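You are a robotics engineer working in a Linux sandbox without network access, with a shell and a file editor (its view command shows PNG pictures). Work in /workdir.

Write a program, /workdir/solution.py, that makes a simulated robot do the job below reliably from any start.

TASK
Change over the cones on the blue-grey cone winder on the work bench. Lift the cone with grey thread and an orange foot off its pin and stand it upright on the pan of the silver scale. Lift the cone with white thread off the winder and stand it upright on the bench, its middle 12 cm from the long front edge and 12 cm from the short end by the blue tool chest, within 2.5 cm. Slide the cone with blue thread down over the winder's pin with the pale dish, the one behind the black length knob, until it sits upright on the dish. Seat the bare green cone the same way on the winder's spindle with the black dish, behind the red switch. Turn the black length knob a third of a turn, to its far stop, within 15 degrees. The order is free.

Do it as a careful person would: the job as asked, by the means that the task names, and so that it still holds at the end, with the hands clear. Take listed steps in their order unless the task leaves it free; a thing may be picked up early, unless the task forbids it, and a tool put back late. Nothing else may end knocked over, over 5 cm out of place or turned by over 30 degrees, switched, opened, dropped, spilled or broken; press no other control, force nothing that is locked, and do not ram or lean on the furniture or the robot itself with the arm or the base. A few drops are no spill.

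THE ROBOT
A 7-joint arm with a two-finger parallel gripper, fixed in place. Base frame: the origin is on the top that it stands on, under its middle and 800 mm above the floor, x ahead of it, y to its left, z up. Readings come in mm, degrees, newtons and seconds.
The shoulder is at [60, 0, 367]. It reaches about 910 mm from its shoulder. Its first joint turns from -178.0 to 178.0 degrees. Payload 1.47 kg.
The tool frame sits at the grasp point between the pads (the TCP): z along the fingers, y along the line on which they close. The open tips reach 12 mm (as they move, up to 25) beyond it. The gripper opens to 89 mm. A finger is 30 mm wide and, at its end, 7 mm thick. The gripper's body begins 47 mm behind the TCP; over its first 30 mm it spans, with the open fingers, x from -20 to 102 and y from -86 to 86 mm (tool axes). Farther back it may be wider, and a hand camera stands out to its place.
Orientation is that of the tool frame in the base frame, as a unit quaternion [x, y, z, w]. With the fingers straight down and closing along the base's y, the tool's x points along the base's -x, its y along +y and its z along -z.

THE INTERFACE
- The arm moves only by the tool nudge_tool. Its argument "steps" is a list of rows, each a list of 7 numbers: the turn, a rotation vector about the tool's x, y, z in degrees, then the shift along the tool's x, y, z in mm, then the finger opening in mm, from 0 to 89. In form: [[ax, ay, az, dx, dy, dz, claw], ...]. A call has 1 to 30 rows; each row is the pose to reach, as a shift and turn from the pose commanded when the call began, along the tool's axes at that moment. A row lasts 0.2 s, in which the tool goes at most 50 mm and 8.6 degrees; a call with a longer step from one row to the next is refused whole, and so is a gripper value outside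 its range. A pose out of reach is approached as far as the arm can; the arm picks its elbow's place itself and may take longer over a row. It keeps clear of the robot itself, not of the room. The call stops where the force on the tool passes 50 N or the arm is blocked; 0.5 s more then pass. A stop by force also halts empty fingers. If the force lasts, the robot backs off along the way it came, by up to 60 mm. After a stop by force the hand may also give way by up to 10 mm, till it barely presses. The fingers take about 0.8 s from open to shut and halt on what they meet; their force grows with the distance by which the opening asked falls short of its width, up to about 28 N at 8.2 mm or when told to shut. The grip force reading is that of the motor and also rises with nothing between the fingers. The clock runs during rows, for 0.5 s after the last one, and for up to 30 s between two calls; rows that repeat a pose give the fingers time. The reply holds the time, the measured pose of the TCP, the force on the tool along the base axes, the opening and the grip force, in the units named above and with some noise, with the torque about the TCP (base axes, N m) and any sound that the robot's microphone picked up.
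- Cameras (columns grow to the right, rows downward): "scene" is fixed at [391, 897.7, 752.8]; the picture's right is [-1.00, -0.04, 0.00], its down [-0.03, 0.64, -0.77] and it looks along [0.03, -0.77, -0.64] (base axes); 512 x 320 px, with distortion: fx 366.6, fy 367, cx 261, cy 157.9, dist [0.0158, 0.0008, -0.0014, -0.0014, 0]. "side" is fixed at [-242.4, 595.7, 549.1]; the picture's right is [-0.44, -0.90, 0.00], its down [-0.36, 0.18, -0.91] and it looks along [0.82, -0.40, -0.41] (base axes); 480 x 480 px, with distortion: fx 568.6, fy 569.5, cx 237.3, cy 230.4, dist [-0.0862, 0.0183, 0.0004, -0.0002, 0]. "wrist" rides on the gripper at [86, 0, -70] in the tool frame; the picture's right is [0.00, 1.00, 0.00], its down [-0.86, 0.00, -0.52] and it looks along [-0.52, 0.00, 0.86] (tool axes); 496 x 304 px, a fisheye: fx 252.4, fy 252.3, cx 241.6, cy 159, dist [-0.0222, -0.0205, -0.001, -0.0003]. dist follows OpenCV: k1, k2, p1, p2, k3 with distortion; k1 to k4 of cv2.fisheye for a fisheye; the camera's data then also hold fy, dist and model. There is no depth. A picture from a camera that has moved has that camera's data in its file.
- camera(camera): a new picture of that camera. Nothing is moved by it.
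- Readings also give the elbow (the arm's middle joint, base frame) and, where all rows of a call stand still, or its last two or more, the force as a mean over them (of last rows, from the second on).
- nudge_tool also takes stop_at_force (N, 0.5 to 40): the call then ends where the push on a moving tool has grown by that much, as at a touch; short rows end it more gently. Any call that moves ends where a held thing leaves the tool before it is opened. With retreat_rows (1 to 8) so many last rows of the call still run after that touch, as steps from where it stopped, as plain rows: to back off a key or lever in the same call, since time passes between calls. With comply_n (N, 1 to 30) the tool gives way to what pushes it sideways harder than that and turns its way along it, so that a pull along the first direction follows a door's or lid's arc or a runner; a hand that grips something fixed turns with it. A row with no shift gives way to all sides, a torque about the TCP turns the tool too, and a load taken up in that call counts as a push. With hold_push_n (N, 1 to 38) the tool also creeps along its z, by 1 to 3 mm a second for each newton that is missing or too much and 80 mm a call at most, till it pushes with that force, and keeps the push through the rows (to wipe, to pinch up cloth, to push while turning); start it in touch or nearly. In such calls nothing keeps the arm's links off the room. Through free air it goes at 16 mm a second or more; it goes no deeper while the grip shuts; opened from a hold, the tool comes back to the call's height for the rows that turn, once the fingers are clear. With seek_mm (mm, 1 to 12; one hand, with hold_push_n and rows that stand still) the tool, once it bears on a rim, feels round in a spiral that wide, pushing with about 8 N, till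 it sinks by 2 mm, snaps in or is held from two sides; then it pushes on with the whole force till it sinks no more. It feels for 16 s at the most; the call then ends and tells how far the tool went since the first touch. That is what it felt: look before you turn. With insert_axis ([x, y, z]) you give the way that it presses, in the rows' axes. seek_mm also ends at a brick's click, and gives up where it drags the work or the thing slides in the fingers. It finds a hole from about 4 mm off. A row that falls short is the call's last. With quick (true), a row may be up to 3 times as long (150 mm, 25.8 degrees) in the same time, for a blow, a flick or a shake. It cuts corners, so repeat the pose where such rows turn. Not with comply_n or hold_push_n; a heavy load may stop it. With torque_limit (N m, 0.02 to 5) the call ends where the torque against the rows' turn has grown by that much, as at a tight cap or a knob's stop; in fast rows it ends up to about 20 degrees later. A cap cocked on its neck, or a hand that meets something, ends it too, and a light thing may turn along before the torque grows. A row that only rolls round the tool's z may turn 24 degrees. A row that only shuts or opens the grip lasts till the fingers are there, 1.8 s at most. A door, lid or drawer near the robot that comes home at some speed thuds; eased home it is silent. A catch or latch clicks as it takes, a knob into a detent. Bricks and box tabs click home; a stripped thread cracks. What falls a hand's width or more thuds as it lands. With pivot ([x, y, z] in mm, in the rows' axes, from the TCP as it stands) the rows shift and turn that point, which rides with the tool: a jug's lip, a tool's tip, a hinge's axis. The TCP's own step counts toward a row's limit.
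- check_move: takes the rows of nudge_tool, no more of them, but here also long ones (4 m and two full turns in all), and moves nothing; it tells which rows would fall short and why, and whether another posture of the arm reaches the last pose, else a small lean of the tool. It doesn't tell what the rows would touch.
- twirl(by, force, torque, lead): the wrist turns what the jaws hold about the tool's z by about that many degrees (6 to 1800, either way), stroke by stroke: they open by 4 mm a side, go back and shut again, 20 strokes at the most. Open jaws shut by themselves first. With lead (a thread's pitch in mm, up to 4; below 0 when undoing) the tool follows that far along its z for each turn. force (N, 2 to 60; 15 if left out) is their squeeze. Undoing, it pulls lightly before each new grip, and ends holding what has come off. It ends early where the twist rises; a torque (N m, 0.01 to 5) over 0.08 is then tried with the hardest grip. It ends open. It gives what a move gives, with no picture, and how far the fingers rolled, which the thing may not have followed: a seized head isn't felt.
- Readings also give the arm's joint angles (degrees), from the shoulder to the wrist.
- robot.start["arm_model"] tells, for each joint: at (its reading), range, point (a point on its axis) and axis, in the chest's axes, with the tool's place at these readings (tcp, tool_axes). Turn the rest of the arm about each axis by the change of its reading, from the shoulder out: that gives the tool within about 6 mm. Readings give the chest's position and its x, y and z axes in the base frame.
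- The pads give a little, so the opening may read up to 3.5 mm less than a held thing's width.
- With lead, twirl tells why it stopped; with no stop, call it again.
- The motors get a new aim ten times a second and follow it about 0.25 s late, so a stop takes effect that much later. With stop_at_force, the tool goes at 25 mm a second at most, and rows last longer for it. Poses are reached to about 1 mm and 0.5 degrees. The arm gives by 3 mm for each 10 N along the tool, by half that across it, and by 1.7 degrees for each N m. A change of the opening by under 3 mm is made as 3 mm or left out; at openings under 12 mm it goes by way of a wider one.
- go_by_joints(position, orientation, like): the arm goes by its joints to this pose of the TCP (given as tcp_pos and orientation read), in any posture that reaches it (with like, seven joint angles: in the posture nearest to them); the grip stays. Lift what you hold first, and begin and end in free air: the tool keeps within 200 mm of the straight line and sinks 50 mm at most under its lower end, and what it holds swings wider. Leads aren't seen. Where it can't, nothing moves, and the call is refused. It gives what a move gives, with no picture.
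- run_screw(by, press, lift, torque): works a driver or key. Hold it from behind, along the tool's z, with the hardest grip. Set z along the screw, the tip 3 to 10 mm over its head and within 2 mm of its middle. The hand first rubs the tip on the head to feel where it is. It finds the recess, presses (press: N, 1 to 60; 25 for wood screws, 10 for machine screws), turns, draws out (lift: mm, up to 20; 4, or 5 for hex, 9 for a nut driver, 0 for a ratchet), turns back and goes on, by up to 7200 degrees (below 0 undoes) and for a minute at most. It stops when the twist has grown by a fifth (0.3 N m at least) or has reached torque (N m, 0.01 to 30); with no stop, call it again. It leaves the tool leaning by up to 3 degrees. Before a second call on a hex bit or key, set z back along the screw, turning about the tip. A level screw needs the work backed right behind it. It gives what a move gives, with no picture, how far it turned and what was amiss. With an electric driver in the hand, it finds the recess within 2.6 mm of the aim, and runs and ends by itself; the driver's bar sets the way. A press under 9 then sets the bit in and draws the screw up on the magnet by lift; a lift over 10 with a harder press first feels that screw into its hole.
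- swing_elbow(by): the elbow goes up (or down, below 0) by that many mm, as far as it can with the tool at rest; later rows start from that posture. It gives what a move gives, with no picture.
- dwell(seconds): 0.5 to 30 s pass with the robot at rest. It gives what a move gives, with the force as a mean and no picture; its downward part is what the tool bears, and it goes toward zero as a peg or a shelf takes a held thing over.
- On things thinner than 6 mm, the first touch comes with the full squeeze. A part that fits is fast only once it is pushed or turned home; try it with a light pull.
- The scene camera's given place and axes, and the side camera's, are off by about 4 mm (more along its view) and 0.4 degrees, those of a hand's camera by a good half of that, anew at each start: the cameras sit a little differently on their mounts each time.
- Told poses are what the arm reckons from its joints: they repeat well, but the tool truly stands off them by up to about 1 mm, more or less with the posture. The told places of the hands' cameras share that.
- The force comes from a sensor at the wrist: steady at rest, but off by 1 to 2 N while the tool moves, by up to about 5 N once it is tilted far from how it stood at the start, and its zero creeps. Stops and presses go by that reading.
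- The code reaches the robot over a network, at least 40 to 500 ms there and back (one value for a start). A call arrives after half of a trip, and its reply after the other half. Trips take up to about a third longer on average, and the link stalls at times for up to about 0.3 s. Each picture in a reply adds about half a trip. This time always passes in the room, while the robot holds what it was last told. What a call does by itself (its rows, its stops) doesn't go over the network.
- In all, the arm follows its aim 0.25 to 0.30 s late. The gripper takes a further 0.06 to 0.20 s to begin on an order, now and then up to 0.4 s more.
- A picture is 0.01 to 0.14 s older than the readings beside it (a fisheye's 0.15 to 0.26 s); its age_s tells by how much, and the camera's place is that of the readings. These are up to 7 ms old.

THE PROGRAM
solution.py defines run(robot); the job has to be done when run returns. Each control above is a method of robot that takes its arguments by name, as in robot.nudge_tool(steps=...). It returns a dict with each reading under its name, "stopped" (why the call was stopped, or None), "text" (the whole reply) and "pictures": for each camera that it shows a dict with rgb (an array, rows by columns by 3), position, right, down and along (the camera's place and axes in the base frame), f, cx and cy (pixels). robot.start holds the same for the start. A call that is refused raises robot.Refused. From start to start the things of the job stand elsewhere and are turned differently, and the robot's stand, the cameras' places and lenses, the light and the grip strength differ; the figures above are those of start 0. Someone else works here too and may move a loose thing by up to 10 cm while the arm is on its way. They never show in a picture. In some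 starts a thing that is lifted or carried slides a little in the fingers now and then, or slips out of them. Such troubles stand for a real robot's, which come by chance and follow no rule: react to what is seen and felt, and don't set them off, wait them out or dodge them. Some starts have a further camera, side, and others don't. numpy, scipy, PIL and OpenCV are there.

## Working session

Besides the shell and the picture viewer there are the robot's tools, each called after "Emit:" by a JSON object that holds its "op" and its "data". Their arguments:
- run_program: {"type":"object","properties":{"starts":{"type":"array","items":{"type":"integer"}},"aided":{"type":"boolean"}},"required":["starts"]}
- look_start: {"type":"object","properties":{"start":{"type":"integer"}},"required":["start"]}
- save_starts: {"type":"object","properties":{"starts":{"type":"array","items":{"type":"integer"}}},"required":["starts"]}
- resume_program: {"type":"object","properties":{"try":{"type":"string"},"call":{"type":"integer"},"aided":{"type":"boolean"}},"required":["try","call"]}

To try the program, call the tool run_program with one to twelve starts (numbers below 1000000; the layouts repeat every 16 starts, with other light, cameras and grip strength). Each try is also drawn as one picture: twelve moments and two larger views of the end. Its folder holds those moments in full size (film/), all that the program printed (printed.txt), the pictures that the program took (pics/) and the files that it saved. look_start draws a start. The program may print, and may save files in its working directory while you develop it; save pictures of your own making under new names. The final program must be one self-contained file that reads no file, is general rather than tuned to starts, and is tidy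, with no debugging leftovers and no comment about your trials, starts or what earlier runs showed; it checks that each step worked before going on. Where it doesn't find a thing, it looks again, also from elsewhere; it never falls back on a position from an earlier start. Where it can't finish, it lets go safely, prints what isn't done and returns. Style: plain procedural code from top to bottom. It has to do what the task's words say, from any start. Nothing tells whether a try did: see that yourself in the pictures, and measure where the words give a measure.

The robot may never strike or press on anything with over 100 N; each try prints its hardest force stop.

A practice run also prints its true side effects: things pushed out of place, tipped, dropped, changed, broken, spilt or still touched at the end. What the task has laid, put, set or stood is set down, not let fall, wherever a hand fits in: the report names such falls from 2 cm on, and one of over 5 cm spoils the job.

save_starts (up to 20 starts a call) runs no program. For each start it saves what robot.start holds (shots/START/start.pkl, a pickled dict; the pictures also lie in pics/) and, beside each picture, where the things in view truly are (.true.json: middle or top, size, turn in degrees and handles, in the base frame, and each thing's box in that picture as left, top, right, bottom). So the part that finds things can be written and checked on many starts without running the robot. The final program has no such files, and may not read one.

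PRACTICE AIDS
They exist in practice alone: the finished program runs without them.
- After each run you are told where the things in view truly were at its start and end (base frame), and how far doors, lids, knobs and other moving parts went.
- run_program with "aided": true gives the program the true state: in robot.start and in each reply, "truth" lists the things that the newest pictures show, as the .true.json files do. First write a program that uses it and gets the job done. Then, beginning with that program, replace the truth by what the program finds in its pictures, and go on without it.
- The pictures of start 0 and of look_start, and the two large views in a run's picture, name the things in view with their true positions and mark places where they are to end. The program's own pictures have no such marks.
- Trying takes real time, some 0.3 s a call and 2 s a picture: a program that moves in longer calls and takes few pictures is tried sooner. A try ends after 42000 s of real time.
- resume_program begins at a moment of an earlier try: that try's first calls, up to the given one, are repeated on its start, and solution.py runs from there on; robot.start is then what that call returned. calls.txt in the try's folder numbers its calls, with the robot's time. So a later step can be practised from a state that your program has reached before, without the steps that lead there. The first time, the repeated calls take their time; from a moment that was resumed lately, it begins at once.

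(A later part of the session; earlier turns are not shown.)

```bash
cd /workdir && cat src/d_task.py
```

```text
# ---------------------------------------------------------------- looking round

def view_pose(x, y, z, yaw):
    return on_winder(x, y, z), tool_axes(state["winder"][2] + yaw, 90)


def look_from(poses):
    """Pictures from those of these poses to which the hand gets."""
    pics = []
    for pose in poses:
        try:
            travel(*pose)
            pics.append(look())
        except Trouble as trouble:
            print(f"A view is left out: {trouble}.")
    return pics


def find_winder():
    """Find and measure the winder. Returns the pictures taken over the bench."""
    pics = [prepare(raw, camera) for camera, raw in state["robot"].start["pictures"].items()]
    for azimuth in (30, -20, 80, -70, 130, -120, None):
        state["winder"], state["mount"] = spot_winder(pics), np.zeros(6)
        if state["winder"] is not None and usual_posture(*view_pose(*MAIN_VIEWS[0])) is not None:
            swing_over(*view_pose(*MAIN_VIEWS[0]))
            pics = look_from([view_pose(*view) for view in MAIN_VIEWS])
            state["winder"] = spot_winder(pics[1:])
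            if state["winder"] is not None and measure_winder(pics):
                return pics
        if azimuth is not None:
            swing_over(spin(azimuth) @ [400, 0, 0], tool_axes(azimuth - 40, 90))
            pics = [look("scene"), look()]
    state["winder"] = None
    raise Trouble("the winder was not found")


def update_cones(pics, kinds):
    for kind in kinds:
        pose = find_cone(pics, kind, on_winder(0, -200, 0), 600)
        if pose is None:
            state["unsure"].add(kind)
        else:
            state["cones"][kind] = pose
            state["unsure"].discard(kind)


def survey():
    """Find the winder, the scale, the bench's corner and the cones, from more places if need be."""
    pics = find_winder()
    edges = [None, None]
    for view in SPARE_VIEWS + [None]:
        if state["scale"] is None:
            state["scale"] = find_scale(pics)
        for i, (outward, span) in enumerate((((0, -1, 0), (-320, 50)), ((-1, 0, 0), (200, 520)))):
            edges[i] = edges[i] or next(filter(None, (find_bench_edge(pic, outward, span) for pic in pics)), None)
        update_cones(pics, [kind for kind in COLOURS if kind in state["unsure"]])
        if view is None or (state["scale"] is not None and all(edges) and not state["unsure"]):
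            break
        pics = pics[-1:] + look_from([view_pose(*view)])
    state["edges"] = [edge for edge in edges if edge]


def views_of(place):
    """Two poses, side by side, from which the hand's camera looks down on a place."""
    out = level(from_shoulder(place))
    spots = [aloft(place - 190 * out + side * np.cross(UP, out)) - 70 * UP for side in (-70, 110)]
    return [(spot, tool_axes(heading(from_shoulder(spot)) - 30, 90)) for spot in spots]


def search(kind):
    """Look for a cone, first where it was last and then all over the bench."""
    poses = views_of(state["cones"][kind][0]) if kind in state["cones"] else []
    pics = []
    for pose in poses + [view_pose(*view) for view in MAIN_VIEWS + SPARE_VIEWS]:
        pics += look_from([pose])
        if len(pics) > 1:
            update_cones(pics[-2:], [kind])
            if kind in state["unsure"]:
                update_cones([look("scene")], [kind])
            if kind not in state["unsure"]:
                return
    raise Trouble(f"the {kind} cone was not found")


def distance_moved(kind, pose):
    foot, axis = state["cones"][kind]
    return np.linalg.norm(pose[0] - foot + 85 * (pose[1] - axis))


def cone_shift(kind, pics):
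    """Find a cone anew near its last place. Returns how far its middle is from there."""
    pose = find_cone(pics, kind, state["cones"][kind][0], 170)
    if pose is None:
        state["unsure"].add(kind)
        raise Trouble(f"the {kind} cone is not where it was")
    shift = distance_moved(kind, pose)
    state["cones"][kind] = pose
    return shift


def look_at_cone(kind):
    """Look till the cone is seen at rest. Returns the picture and whether it had been moved."""
    moved = False
    for count in range(8):
        pic = look()
        shift = cone_shift(kind, [pic])
        moved = moved or shift > 15
        if count and shift < 5:
            break
    return pic, moved


def glance_round(kinds):
    """See from the fixed camera whether any of these cones has been set elsewhere."""
    pic = look("scene")
    for kind in kinds:
        foot, axis = state["cones"][kind]
        if not threaded_on(foot, axis):
            pose = find_cone([pic], kind, foot, 170)
            if pose is not None and not is_lying(pose[1]) and distance_moved(kind, pose) > 30:
                state["cones"][kind] = pose
                state["unsure"].add(kind)


def measure_held():
    """See how the cone sits in the fingers now. One that has slid far is no longer held firmly."""
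    held, p, R = state["held"], state["p"], state["R"]
    pic = without_cones(look(), state["cones"])
    old_foot, old_axis = held_pose(p, R)
    for slide in (0, 20, 40):
        foot, axis, match = fit_cone([pic], held["kind"], old_foot - slide * old_axis, old_axis, R.T, [R[:, 1]])
        if match > 0.7:
            grip = old_foot + (p - old_foot) @ old_axis * old_axis
            x, _, z = (axis + unit(grip - foot)) @ R
            pitch = np.degrees(np.arctan2(-z, -x))
            held["foot"] = (foot - p) @ R * [1, 0, 1]
            held["firm"] = (p - foot) @ axis < held["height"] + 38 and 16 < pitch < held["pitch"] + 20
            if abs(pitch - held["pitch"]) > 3:
                held["pitch"] = max(pitch, 22)
            break
    else:
        held["foot"], held["firm"] = -CONE_HEIGHT * old_axis @ R, False
    if not held["firm"]:
        raise Trouble(f"the {held['kind']} cone has slid in the fingers")


# ---------------------------------------------------------------- where things belong

def goal(kind):
    """Where the cone's foot is to stand; None if that place has not been found."""
    if kind == "grey":
        return None if state["scale"] is None else placed(state["scale"], PAN)
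    if kind == "white":
        if len(state["edges"]) < 2:
            return None
        normals, distances = [np.array(part) for part in zip(*state["edges"])]
        return np.r_[np.linalg.solve(normals[:, :2], distances - EDGE_DISTANCE), 0.0]
    return on_winder(*(SPINDLE if kind == "green" else PIN))


def is_done(step):
    if step == "knob":
        return abs(state["knob"] - KNOB_TRAVEL) < TOLERANCE[step]
    if step in state["unsure"] or step not in state["cones"] or goal(step) is None:
        return False
    foot, axis = state["cones"][step]
    return (flat_distance(foot, goal(step)) < TOLERANCE[step] and abs(foot[2] - goal(step)[2]) < 8
            and angle_between(axis, UP) < 6)


def in_the_way(step):
    """The cones that take up the place where this step's cone is to go."""
    if step == "knob":
        return []
    room = cone_balls(step, goal(step), UP)
    return [kind for kind, pose in state["cones"].items()
            if kind != step and ball_gap(room, cone_balls(kind, *pose)) < 12]


def threaded_on(foot, axis):
    """The seat, PIN or SPINDLE, whose shaft runs into this cone's foot; or None."""
    for seat, top in ((PIN, PIN_TOP), (SPINDLE, SPINDLE_TOP)):
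        if flat_distance(foot, on_winder(*seat)) < 30 and foot[2] < top - 3 and not is_lying(axis):
            return seat
    return None


def free_spots(axis):
    """Places on the open bench for the foot of the held cone, with its axis this way, the best first."""
    kind, balls = state["held"]["kind"], obstacles()
    rated = []
    for spot in placed(state["winder"], [(x, y, 0) for x in range(-240, 101, 20) for y in range(-460, -239, 20)]):
        foot = spot - 80 * level(axis) + FOOT_RADIUS * UP if is_lying(axis) else spot
        gap = ball_gap(cone_balls(kind, foot, axis), balls)
        margin = 130 if is_lying(axis) else 75
        if gap > 20 and all(normal @ spot < distance - margin for normal, distance in state["edges"]):
            stretch = max(0, abs(flat_distance(spot, state["shoulder"]) - 560) - 50)
            rated.append((0.05 * flat_distance(spot, state["p"]) + 0.5 * stretch - min(gap, 70), foot))
    return [foot for _, foot in sorted(rated, key=lambda item: item[0])]


# ---------------------------------------------------------------- taking and setting down

def is_side_grip(pitch):
    return abs(pitch - 90) > 30


def way_back(R):
    """The shift that draws the open hand off a cone."""
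    return 15 * UP - 85 * level(R[:, 2]) if R[2, 2] > -0.7 else -80 * R[:, 2]


def yaw_choices(place):
    """Headings for the hand at a place, each with a penalty for being awkward."""
    if flat_distance(place, on_winder(*PIN)) < 30:
        return [(state["winder"][2] + yaw, 0.3 * rank) for rank, yaw in enumerate(PIN_YAWS)]
    azimuth = heading(from_shoulder(place))
    return [(azimuth - turn, 0.08 * abs(turn - 38)) for turn in range(13, 120, 5)]


def best_pose(choices, balls):
    """Of choices (p, R, opening, penalty, ...) for the hand round a cone, the roomiest that the arm reaches."""
    rated = []
    for choice in choices:
        p, R, opening, penalty = choice[:4]
        gap = min(hand_gap(p + t * way_back(R), R, opening, balls) for t in (0, 0.15, 0.35, 0.6, 1))
        cramped = max(0, 340 - flat_distance(p - WRIST_LENGTH * R[:, 2], state["shoulder"]))
        if gap > -3:
            rated.append((min(gap, 25) - penalty - 0.2 * cramped, choice))
    for _, choice in sorted(rated, key=lambda item: -item[0]):
        p, R = choice[:2]
        joints = usual_posture(p, R)
        if joints is not None and arm_gap(joints, balls) > 3 and usual_posture(p + way_back(R), R) is not None:
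            return choice
    return None


def choose_grasp(kind):
    """How to take the cone as it now rests: (p, R, opening, penalty, pitch)."""
    foot, axis = state["cones"][kind]
    if is_lying(axis):
        grips = [(heading(axis) + 180 * (pitch > 90) + roll, pitch, height, 14, 0.15 * abs(roll) + penalty)
                 for pitch, height, penalty in LYING_GRIPS for roll in (0, -15, 15, -30, 30)]
    else:
        top = [(90, 128, 22 if kind in ("white", "blue") else -12)]
        side = [(35 if RADIUS[kind] < 24 else 28, height, 0.05 * abs(height - 90)) for height in (90, 80, 100)]
        ways = {PIN: side, SPINDLE: top, None: top + side}[threaded_on(foot, axis)]
        grips = [(yaw, pitch, height, 0, penalty + awkward)
                 for yaw, awkward in yaw_choices(foot) for pitch, height, penalty in ways]
    choices = []
    for yaw, pitch, height, short, penalty in grips:
        R = turn_onto(UP, axis) @ tool_axes(yaw, pitch)
        choices += [(foot + height * axis - short * R[:, 2], R, 2 * RADIUS[kind] + spare, penalty + tight, pitch)
                    for spare, tight in ((26, 0), (15, 3.5))]
    choice = best_pose(choices, obstacles(kind))
    if choice is None:
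        raise Trouble(f"there is no room to take the {kind} cone")
    return choice


def viewing_pose(kind, grasp):
    """A pose well off a cone, on the way to this grasp, from which the hand's camera shows all of it."""
    foot, axis = state["cones"][kind]
    if is_side_grip(grasp[4]) and not is_lying(axis):
        yaw = tool_yaw(grasp[1])
        return foot + spin(yaw) @ [-100, 0, 230], tool_axes(yaw, 65)
    middle = foot + 80 * axis
    turns = [(overhead(middle, yaw), awkward) for yaw, awkward in yaw_choices(middle)]
    choice = best_pose([(middle - R @ [-back, 0, 190], R, state["claw"], awkward + 0.05 * back)
                        for R, awkward in turns for back in (60, 120)], obstacles())
    if choice is None:
        raise Trouble(f"there is no room to look at the {kind} cone")
    return choice[:2]


def approach(kind):
    """Bring the open hand up to a cone, following it if it has been moved. Returns the grasp."""
    for _ in range(4):
        grasp = choose_grasp(kind)
        state["claw"] = grasp[2]
        travel(*viewing_pose(kind, grasp))
        far, moved = look_at_cone(kind)
        if not moved and not is_lying(state["cones"][kind][1]):
            p, R, state["claw"], _, _ = choose_grasp(kind)
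            travel(p + way_back(R), R)
            near, moved = look_at_cone(kind)
            if not moved:
                cone_shift(kind, [far, near])
        if not moved:
            return choose_grasp(kind)
    raise Trouble(f"the {kind} cone does not keep still")


def take(kind):
    """Close the fingers on a cone where it rests."""
    p, R, state["claw"], _, pitch = approach(kind)
    travel(p + way_back(R), R)
    foot, axis = state["cones"][kind]
    move([(p, R)], step=10, stop_at_force=8)
    glance_round(set(state["cones"]) - state["unsure"] - {kind})
    state["unsure"].add(kind)
    if np.linalg.norm(state["p"] - p) > 7:
        raise Trouble(f"the hand met something on its way to the {kind} cone")
    if not is_lying(axis):
        pic = without_cones(look(), set(state["cones"]) - state["unsure"])
        seen, _, match = fit_cone([pic], kind, foot, axis, np.eye(3)[:2])
        if match < 0.4 or flat_distance(seen, foot) > 12:
            raise Trouble(f"the {kind} cone is not between the fingers")
    set_fingers(0)
    if abs(state["width"] - 2 * RADIUS[kind]) > 9:
        raise Trouble(f"the fingers missed the {kind} cone")
    state["held"] = {"kind": kind, "pitch": pitch, "foot": (foot - state["p"]) @ state["R"] * [1, 0, 1],
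                     "height": (p - foot) @ axis, "firm": not is_lying(axis)}
    state["unsure"].discard(kind)
    del state["cones"][kind]


def holding_pose(foot, yaw, lean=0):
    """The tool's pose that puts the held cone's foot at a place, its top leaning back toward the hand."""
    R = tool_axes(yaw, np.clip(state["held"]["pitch"] - lean, 3, 177))
    return foot - R @ state["held"]["foot"], R


def pin_pose(yaw, back, height, lean):
    return holding_pose(on_winder(*PIN) + spin(yaw) @ [-back, 0, height], yaw, lean)


def way_out():
    """The roomiest short path up, and aside if need be, for a cone that has just been taken off a level top."""
    p, R, balls = state["p"], state["R"], obstacles()
    shifts = [np.zeros(3)] + [spin(yaw) @ [60, 0, 0] for yaw in range(0, 360, 15)]
    paths = [[(p + z * UP + share * shift, R) for z, share in zip(heights, (0, 0.15, 0.5, 1))]
             for shift in shifts for heights in ((8, 18, 28, 38), (4, 5, 12, 38))]

    def cost(path):
        squeeze = max(2 - min(pose_gap(*pose, balls) for pose in poses_along(path, 6, 6)), 0)
        return sum(route_cost(*pose, balls) for pose in path) + 0.1 * flat_distance(path[-1][0], p) + 20 * squeeze

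    return next((path for path in sorted(paths, key=cost) if usual_posture(*path[-1]) is not None), paths[0])


def lift_clear():
    """Lift the held cone off its shaft, or up and away from what stands round it."""
    p, R = state["p"], state["R"]
    seat = threaded_on(*held_pose(p, R))
    if seat == PIN:
        yaw = tool_yaw(R)
        for way in (PIN_WAY[:1], PIN_WAY[1:3]):
            go([pin_pose(yaw, *point) for point in way], step=6, stop_at_force=10)
            measure_held()
        go([pin_pose(yaw, *PIN_WAY[3])], step=15)
    elif seat == SPINDLE:
        go([(p + 15 * UP, R)], step=8, stop_at_force=10)
        go([(p + 140 * UP, R)], step=18)
    else:
        go(way_out(), step=8, stop_at_force=10)
    if state["held"]["firm"]:
        measure_held()


def choose_yaw(spot):
    """The heading for the hand to set the held cone down on a spot; None if there is no room."""
    held = state["held"]
    flip = 180 * (held["pitch"] > 120)
    choice = best_pose([(*holding_pose(spot, yaw + flip), 2 * RADIUS[held["kind"]] + 20, awkward, yaw + flip)
                        for yaw, awkward in yaw_choices(spot)], obstacles())
    return choice and choice[4]


def lower_onto(spot, yaw):
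    """Lower the held cone from over a spot till it is felt and seen to stand there."""
    for force in (4, 7, 10):
        p, R = holding_pose(spot, yaw)
        free = state["p"][2] < p[2] + 28 or move([(p + 25 * UP, R)], step=5, stop_at_force=force + 2)
        if free:
            below = np.r_[p[:2], min(p[2], state["p"][2]) - 12]
            free = move([(below, R)], step=2, stop_at_force=force)
        measure_held()
        height = held_pose(state["p"], state["R"])[0][2] - spot[2]
        if not free and height < 10:
            return
    if height > 20:
        lift_clear()
    raise Trouble(f"the {state['held']['kind']} cone would not go down onto its place")


def release():
    """Open the fingers, draw back and see how the cone stands."""
    kind = state["held"]["kind"]
    state["cones"][kind] = held_pose(state["p"], state["R"])
    state["held"] = None
    state["unsure"].add(kind)
    set_fingers(2 * RADIUS[kind] + 20)
    go([(state["p"] + way_back(state["R"]), state["R"])], step=15)
    cone_shift(kind, [look()])
    state["unsure"].discard(kind)


def put(spot):
    """Stand the held cone on a spot, over the shaft if there is one."""
    yaw = choose_yaw(spot)
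    if yaw is None:
        raise Trouble(f"there is no room for the hand at the {state['held']['kind']} cone's place")
    seat = threaded_on(spot, UP)
    if seat == PIN:
        travel(*pin_pose(yaw, *PIN_WAY[3]))
        measure_held()
        go([pin_pose(yaw, *point) for point in (PIN_WAY[3], PIN_WAY[2])], step=12)
        measure_held()
        go([pin_pose(yaw, *point) for point in (PIN_WAY[1], PIN_WAY[0])], step=6, stop_at_force=10)
    else:
        over = spot + (SPINDLE_TOP - SPINDLE[2] if seat else 0) * UP
        travel(*holding_pose(over + 35 * UP, yaw))
        measure_held()
        go([holding_pose(over + 22 * UP, yaw)], step=6, stop_at_force=6)
    lower_onto(spot, yaw)
    release()


def set_down():
    """Lower the held cone where it is till it is felt to touch, and let go of it."""
    p, R = state["p"], state["R"]
    foot, axis = held_pose(p, R)
    lowest = min(support_height(foot) + (20 if is_lying(axis) else state["held"]["height"] - 20), p[2] - 10)
    move([(np.r_[p[:2], lowest], R)], step=4, stop_at_force=5)
    release()


def lay_down():
    """Lay a cone that is held lying on a free part of the bench, where it is easier to take."""
    axis = held_pose(state["p"], state["R"])[1]
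    choices = []
    for turn in range(-90, 91, 30):
        R = spin(turn) @ state["R"]
        choices += [(foot - R @ state["held"]["foot"], R, state["width"] + 20, 0.05 * abs(turn) + rank)
                    for rank, foot in enumerate(free_spots(spin(turn) @ axis)[:12:2])]
    choice = best_pose(choices, obstacles())
    if choice is None:
        raise Trouble("there is no free place on the bench")
    travel(choice[0] + 35 * UP, choice[1])
    set_down()


def upending_pose(spot, yaw):
    """The pose over a spot from which a cone that is held lying can be swung upright."""
    spot = spot - 50 * level(from_shoulder(spot))
    balls, R = obstacles(), tool_axes(yaw, 90)
    z = next((z for z in range(150, 300, 30) if pose_gap(spot + z * UP, R, balls) > 25), 300)
    return spot + z * UP, R


def park():
    """Stand the held cone on a free part of the bench; if its grip does not allow that, lay it there."""
    lying = is_lying(held_pose(state["p"], state["R"])[1])
    for spot in free_spots(UP)[::3] if -15 < state["held"]["pitch"] < 195 else []:
        yaw = choose_yaw(spot)
        if yaw is not None:
            if lying:
                travel(*upending_pose(spot, yaw))
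            travel(*holding_pose(spot + 35 * UP, yaw))
            return set_down()
    if not lying:
        raise Trouble("there is no free place on the bench")
    lay_down()


def move_cone(kind):
    """Take a cone to its place; or, if it can't go there as it is held, stand it on the open bench."""
    take(kind)
    lift_clear()
    from_side = is_side_grip(state["held"]["pitch"])
    if state["held"]["firm"] and {"blue": from_side, "green": not from_side}.get(kind, True) and not in_the_way(kind):
        put(goal(kind))
    else:
        park()


# ---------------------------------------------------------------- the length knob

def knob_pose(angle, height):
    """The tool at a height over its grip on the knob's wing, when the knob is turned by this angle."""
    knob = on_winder(*KNOB, 96)
    R = overhead(knob, state["winder"][2] + 90 - angle)
    return knob - (20 + height) * R[:, 2], R


def look_at_knob(angle):
    for height in (70, 100, 50):
        go([knob_pose(angle, height)])
        reading = read_knob(look())
        if reading is not None:
            state["knob"] = reading
            return reading
    raise Trouble("the length knob could not be read")


def turn_knob():
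    """Take the knob's wing loosely and turn it clockwise till its stop is felt."""
    state["claw"] = 30.0
    p, R = knob_pose(0, 70)
    clear = p + spin(state["winder"][2]) @ [40, -40, 130]
    travel(clear, R)
    angle = look_at_knob(0)
    if not is_done("knob"):
        if not -15 < angle < KNOB_TRAVEL:
            raise Trouble("the length knob points outside its scale")
        go([knob_pose(angle, 70)])
        go([knob_pose(angle, 0)], step=10, stop_at_force=8)
        set_fingers(0)
        if not 5 < state["width"] < 16:
            raise Trouble("the fingers missed the length knob")
        set_fingers(state["width"] + 3.5)
        move([knob_pose(a, 0) for a in np.linspace(angle, KNOB_TRAVEL + 25, 4)[1:]], turn=5.3, torque_limit=0.3)
        set_fingers(30)
        go([(p, state["R"])], step=15)
        look_at_knob(KNOB_TRAVEL)
        go([knob_pose(KNOB_TRAVEL / 2, 100)])
    go([(clear, R)])


# ---------------------------------------------------------------- the job

def let_go():
    """Set down what is held, on the bench unless it is caught on a shaft, and draw the hand back."""
    if state["held"] and not threaded_on(*held_pose(state["p"], state["R"])):
        try:
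            park()
        except Trouble as trouble:
            print(f"Trouble in setting the cone aside: {trouble}.")
    if state["held"]:
        set_down()
    elif state["winder"] is not None and pose_gap(state["p"], state["R"], obstacles()) < 16:
        if state["claw"] == 0 and state["width"] > 5:
            set_fingers(min(state["width"] + 18, 89))
        move([(state["p"] + way_back(state["R"]), state["R"])], step=10, stop_at_force=15)


def do_step(step):
    if step == "knob":
        turn_knob()
    elif step in state["unsure"]:
        search(step)
    else:
        move_cone(step)


def next_step(tries):
    """The first open step whose place is free; else one whose cone is in another's way; else None.

    A lost cone is looked for at once. A fallen one, and one that keeps giving trouble, wait till the bench is clearer.
    """
    steps = [step for step in ORDER
             if not is_done(step) and tries[step] < MOST_TRIES and (step == "knob" or goal(step) is not None)]
    fallen = [kind for kind, (_, axis) in state["cones"].items() if is_lying(axis)]
    steps.sort(key=lambda step: (tries[step] // 4, step not in state["unsure"], step == "knob", step in fallen))
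    blocking = [kind for step in steps for kind in in_the_way(step)]
    ready = [step for step in steps if step in state["unsure"] or not in_the_way(step)]
    return next(iter(ready + [step for step in steps if step in blocking]), None)


def attempt(action, *arguments):
    """Do one step; if it goes wrong, say why and get the hand free again."""
    try:
        action(*arguments)
        return
    except Trouble as trouble:
        print(f"Trouble: {trouble}.")
    for _ in range(2):
        try:
            let_go()
            return
        except Trouble as trouble:
            print(f"Trouble in letting go: {trouble}.")


def inspect():
    """Look over the bench again to see that every cone still stands where it was put."""
    pics = look_from([view_pose(*view) for view in reversed(MAIN_VIEWS)])
    scale = find_scale(pics)
    if scale is not None:
        state["scale"] = scale
    update_cones(pics, COLOURS)


def run(robot):
    start = robot.start
    chest = np.array(start["chest position"], float)
    state.update(robot=robot, arm=start["arm_model"], chest=chest, shoulder=chest + start["arm_model"]["point"][1],
                 claw=89.0, held=None, mount=np.zeros(6), winder=None, scale=None, edges=[], knob=0.0,
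                 cones={}, unsure=set(COLOURS))
    note(start)
    attempt(survey)
    if state["winder"] is None:
        print("Not done: the whole job.")
        return
    tries = dict.fromkeys(ORDER, 0)
    while next_step(tries):
        while step := next_step(tries):
            tries[step] += 1
            attempt(do_step, step)
        attempt(inspect)
    left = ["length knob" if step == "knob" else f"{step} cone" for step in ORDER if not is_done(step)]
    print(f"Not done: {', '.join(left)}." if left else "The cones are changed over and the length knob is at its stop.")
```

```bash
cd /workdir && cat src/z_dev.py src/x_tip.py lg.sh dev.py ed.py && ./build.sh dev && ls runs
```

```text
# ---------------------------------------------------------------- DEV ONLY
import pickle, time, inspect as _insp
np.set_printoptions(precision=1, suppress=True, linewidth=200)
DEV = {'shots': [], 't': 0, 'truth': None, 'n': 0}
def log(*a):
    with open('log.txt', 'a') as f: print('%5.1f' % DEV['t'], *a, file=f)
def wl(p): return local(state['winder'], p) if state.get('winder') is not None else p
def caller(n=2):
    return '<'.join([f.function for f in _insp.stack(0)[n:] if f.function not in ('wrapped', 'attempt', 'do_step', 'move_cone', 'run', 'go', 'move', 'command', '<lambda>', '<listcomp>')][:3])
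def near_truth(c):
    T = DEV['truth']
    if not T: return ''
    T = T['things'] if isinstance(T, dict) else T
    cs = [t for t in T if t['name'].endswith(' cone')]
    if not cs: return ''
    t = min(cs, key=lambda t: np.linalg.norm(np.array(t['centre']) - c))
    return 'ERR %s true tilt %s' % (c - t['centre'], t['tilt'])
_command = command
def command(control, **arguments):
    def wrapped(**k):
        r = control(**k); DEV['t'] = r['time_s']; DEV['n'] += 1
        R = Rotation.from_quat(r['orientation']).as_matrix()
        log('#%d' % DEV['n'], caller(), 'n', len(k.get('steps', [])), wl(np.array(r['tcp_pos'])), 'yaw %.0f pitch %.0f' % (heading(np.cross(R[:, 1], UP)), np.degrees(np.arcsin(np.clip(-R[2, 2], -1, 1)))),
            'F', r['force'], 'w', r['gripper_width'], 'q', np.round(r['joint angles']).astype(int), (r['stopped'] or '')[:60])
        return r
    return _command(wrapped, **arguments)
def look(camera='wrist'):
    time.sleep(SETTLING_TIME)
    r = state['robot'].camera(camera=camera); raw = r['pictures'][camera]; DEV['truth'] = r.get('truth'); DEV['n'] += 1
    snap = {k: state.get(k) for k in ('mount', 'winder', 'scale', 'edges', 'p', 'R', 'joints', 'width', 'claw', 'knob', 'arm', 'chest', 'shoulder')}
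    snap.update(cones=dict(state['cones']), held=state['held'] and dict(state['held']), unsure=set(state['unsure']))
    with open('shots.pkl', 'ab') as f: pickle.dump((caller(), camera, dict(raw, rgb=cv2.imencode('.png', raw['rgb'])[1]), snap, DEV['truth']), f)
    DEV['shots'].append(0); log('#%d look' % DEV['n'], len(DEV['shots']) - 1, caller())
    return prepare(raw, camera)
def spy(name, show):
    f = globals()[name]
    def wrapped(*a, **k):
        t = time.process_time(); r = f(*a, **k); log('  ', name, show(r, *a), '(%.1fs)' % (time.process_time() - t)); return r
    globals()[name] = wrapped
_fit = fit_cone
def fit_cone(*a):
    r = _fit(*a); DEV.setdefault('fits', []).append(round(float(r[2]), 2)); return r
def fits(): return sorted(DEV.pop('fits', []))[-3:]
spy('find_cone', lambda r, pics, kind, *a: (kind, len(pics), fits(), r and '%s tilt %.1f %s' % (wl(r[0]), angle_between(r[1], UP), near_truth(r[0] + 84 * r[1]))))
spy('measure_held', lambda r: (fits(), '%s pitch %.1f foot %s tilt %.1f %s' % (state['held']['foot'], state['held']['pitch'], wl(held_pose(state['p'], state['R'])[0]), angle_between(held_pose(state['p'], state['R'])[1], UP), near_truth(np.array([1, 84]) @ np.array(held_pose(state['p'], state['R']))))))
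spy('measure_winder', lambda r, *a: '%s %s %s' % (r, state['winder'], state['mount']))
spy('spot_winder', lambda r, *a: r)
spy('find_scale', lambda r, *a: r if r is None else '%s %.1f' % (wl(np.r_[r[:2], 0]), r[2]))
spy('find_bench_edge', lambda r, *a: r and '%.1f %.1f' % (heading(r[0]), r[1] - r[0] @ on_winder(0, 0, 0)))
spy('read_knob', lambda r, *a: r)
spy('plan_route', lambda r, *a: r and '%s gap %.0f' % (np.round([wl(p) for p, _ in r[::-3][::-1]]).astype(int).tolist(), min(pose_gap(*q, obstacles()) for q in poses_along(r, 12, 6))))
spy('best_pose', lambda r, c, balls: r and 'yaw %.0f pitch %.0f z %.0f open %.0f gap %.1f' % (heading(np.cross(r[1][:, 1], UP)), np.degrees(np.arcsin(np.clip(-r[1][2, 2], -1, 1))), r[0][2], r[2], min(hand_gap(r[0] + t * way_back(r[1]), r[1], r[2], balls) for t in (0, .15, .35, .6, 1))))
spy('next_step', lambda r, *a: r)
_init = Trouble.__init__
def _trouble(self, text): _init(self, text); log('TROUBLE', text)
Trouble.__init__ = _trouble

# ---- DEV: tip a carried cone over once
_put, _run = put, run
def run(robot):
    DEV['rng'] = np.random.default_rng(int(abs(robot.start['pictures']['scene']['position'][0]) * 1000) + 7)
    DEV['victim'] = DEV['rng'].choice(['grey', 'white', 'green', 'blue']); DEV['tipped'] = False
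    _run(robot)
def put(spot):
    kind = state['held']['kind']
    if kind != DEV['victim'] or DEV['tipped']: return _put(spot)
    DEV['tipped'] = True; rng = DEV['rng']
    yaw = choose_yaw(spot); seat = threaded_on(spot, UP)
    target = pin_pose(yaw, *PIN_WAY[3]) if seat == PIN else holding_pose(spot + (141 if seat else 35) * UP, yaw)
    poses = poses_along(plan_route(*target), 20, 5)
    n = max(1, int(len(poses) * rng.uniform(.15, .85)))
    go(poses[:n])
    p, R = state['p'], state['R']
    for _ in range(30):
        R2 = rotation(np.radians(rng.uniform(28, 40)) * (spin(rng.uniform(0, 360)) @ [1, 0, 0])) @ R
        if pose_gap(p + 15 * UP, R2, obstacles()) > 5 and arm_follows([(p + 15 * UP, R2)], obstacles()): break
    go([(p + 15 * UP, R2)])
    foot = held_pose(state['p'], state['R'])[0]
    state['cones'][kind] = np.r_[foot[:2], support_height(foot)], UP
    state['held'] = None; state['unsure'].add(kind)
    set_fingers(89); time.sleep(1)
    go([(state['p'] + way_back(state['R']), state['R'])]); set_fingers(0)
    raise Trouble(f'TEST: {kind} tipped at {np.round(local(state["winder"], foot))}')
#!/bin/bash
# lg.sh run from_t to_t
awk -v a=$2 -v b=$3 '$1>=a && $1<=b' /workdir/runs/$1/log.txt | sed -e 's/<<module>//; s/<move_cone//; s/  */ /g; s/\[ /[/g; s/ \]/]/g' | grep -v " look [0-9]* \(look_at\|measure_held\)" | cut -c1-190
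import glob,time,sys,lib_dev as L
from lib_dev import np,cv2,RW,spindle,shot,run_shots,load,montage
for f in sorted(glob.glob('/workdir/src/[a-e]_*.py')): exec(compile(open(f).read(),f,'exec'))
np.set_printoptions(precision=1,suppress=True,linewidth=200)
RUNS=[f'005_start{s}' for s in (1,2,3,6,7,9,14,15)]
def stn(d): return int(d.split('start')[1])
def wp(d,tag,n=-1): return prepare(shot(d,tag,n)[2],'wrist')
state['mount']=np.zeros(6)
TRUE={s:np.array([*(np.array([665.0,63.6])+o),-135]) for s,o in {0:(0,0),1:(-35.4,35.4),4:(0,70.7),9:(-70.7,0)}.items()}
def truew(s):
    sp=spindle(s); return min(TRUE.values(),key=lambda t:np.linalg.norm(t[:2]-sp[:2]))
import pickle
def rshots(d):
    out=[];f=open(f'/workdir/runs/{d}/shots.pkl','rb')
    while True:
        try: x=pickle.load(f)
        except EOFError: return out
        x[2]['rgb']=cv2.imdecode(x[2]['rgb'],1); out.append(x)
def restore(x):
    state.update(x[3]); state['cones']=dict(x[3]['cones']); return prepare(x[2],x[1])
def show(d,idx,cols=4,k=.8,path='/workdir/pics/m.png'):
    sh=rshots(d); idx=[i for i in idx if i<len(sh)]; montage([sh[i][2]['rgb'] for i in idx],cols,path,k,[f'{i} {sh[i][0][:24]}' for i in idx])
def sub(path, old, new):
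    s=open(path).read()
    assert s.count(old)==1, (path, s.count(old), old[:60])
    open(path,'w').write(s.replace(old,new))
def cut(path, start, end, new):
    s=open(path).read()
    i=s.index(start); j=s.index(end,i) if end else len(s)
    open(path,'w').write(s[:i]+new+s[j:])
A,B,C,D,Z=[f'/workdir/src/{n}.py' for n in ('a_head','b_vision','c_arm','d_task','z_dev')]
1587 solution.py
002_start7
003_start7
004_start0
004_start4
005_start1
005_start14
005_start15
005_start2
005_start3
005_start6
005_start7
005_start9
006_start0
006_start7
007_start0
007_start1
007_start10
007_start11
007_start12
007_start13
007_start14
007_start2
007_start4
007_start5
007_start7
007_start8
008_start100
008_start101
008_start102
008_start103
008_start104
008_start105
008_start106
008_start107
008_start108
008_start109
008_start110
008_start111
009_start1
009_start109
009_start110
009_start12
009_start2
009_start3
009_start8
009_start9
```

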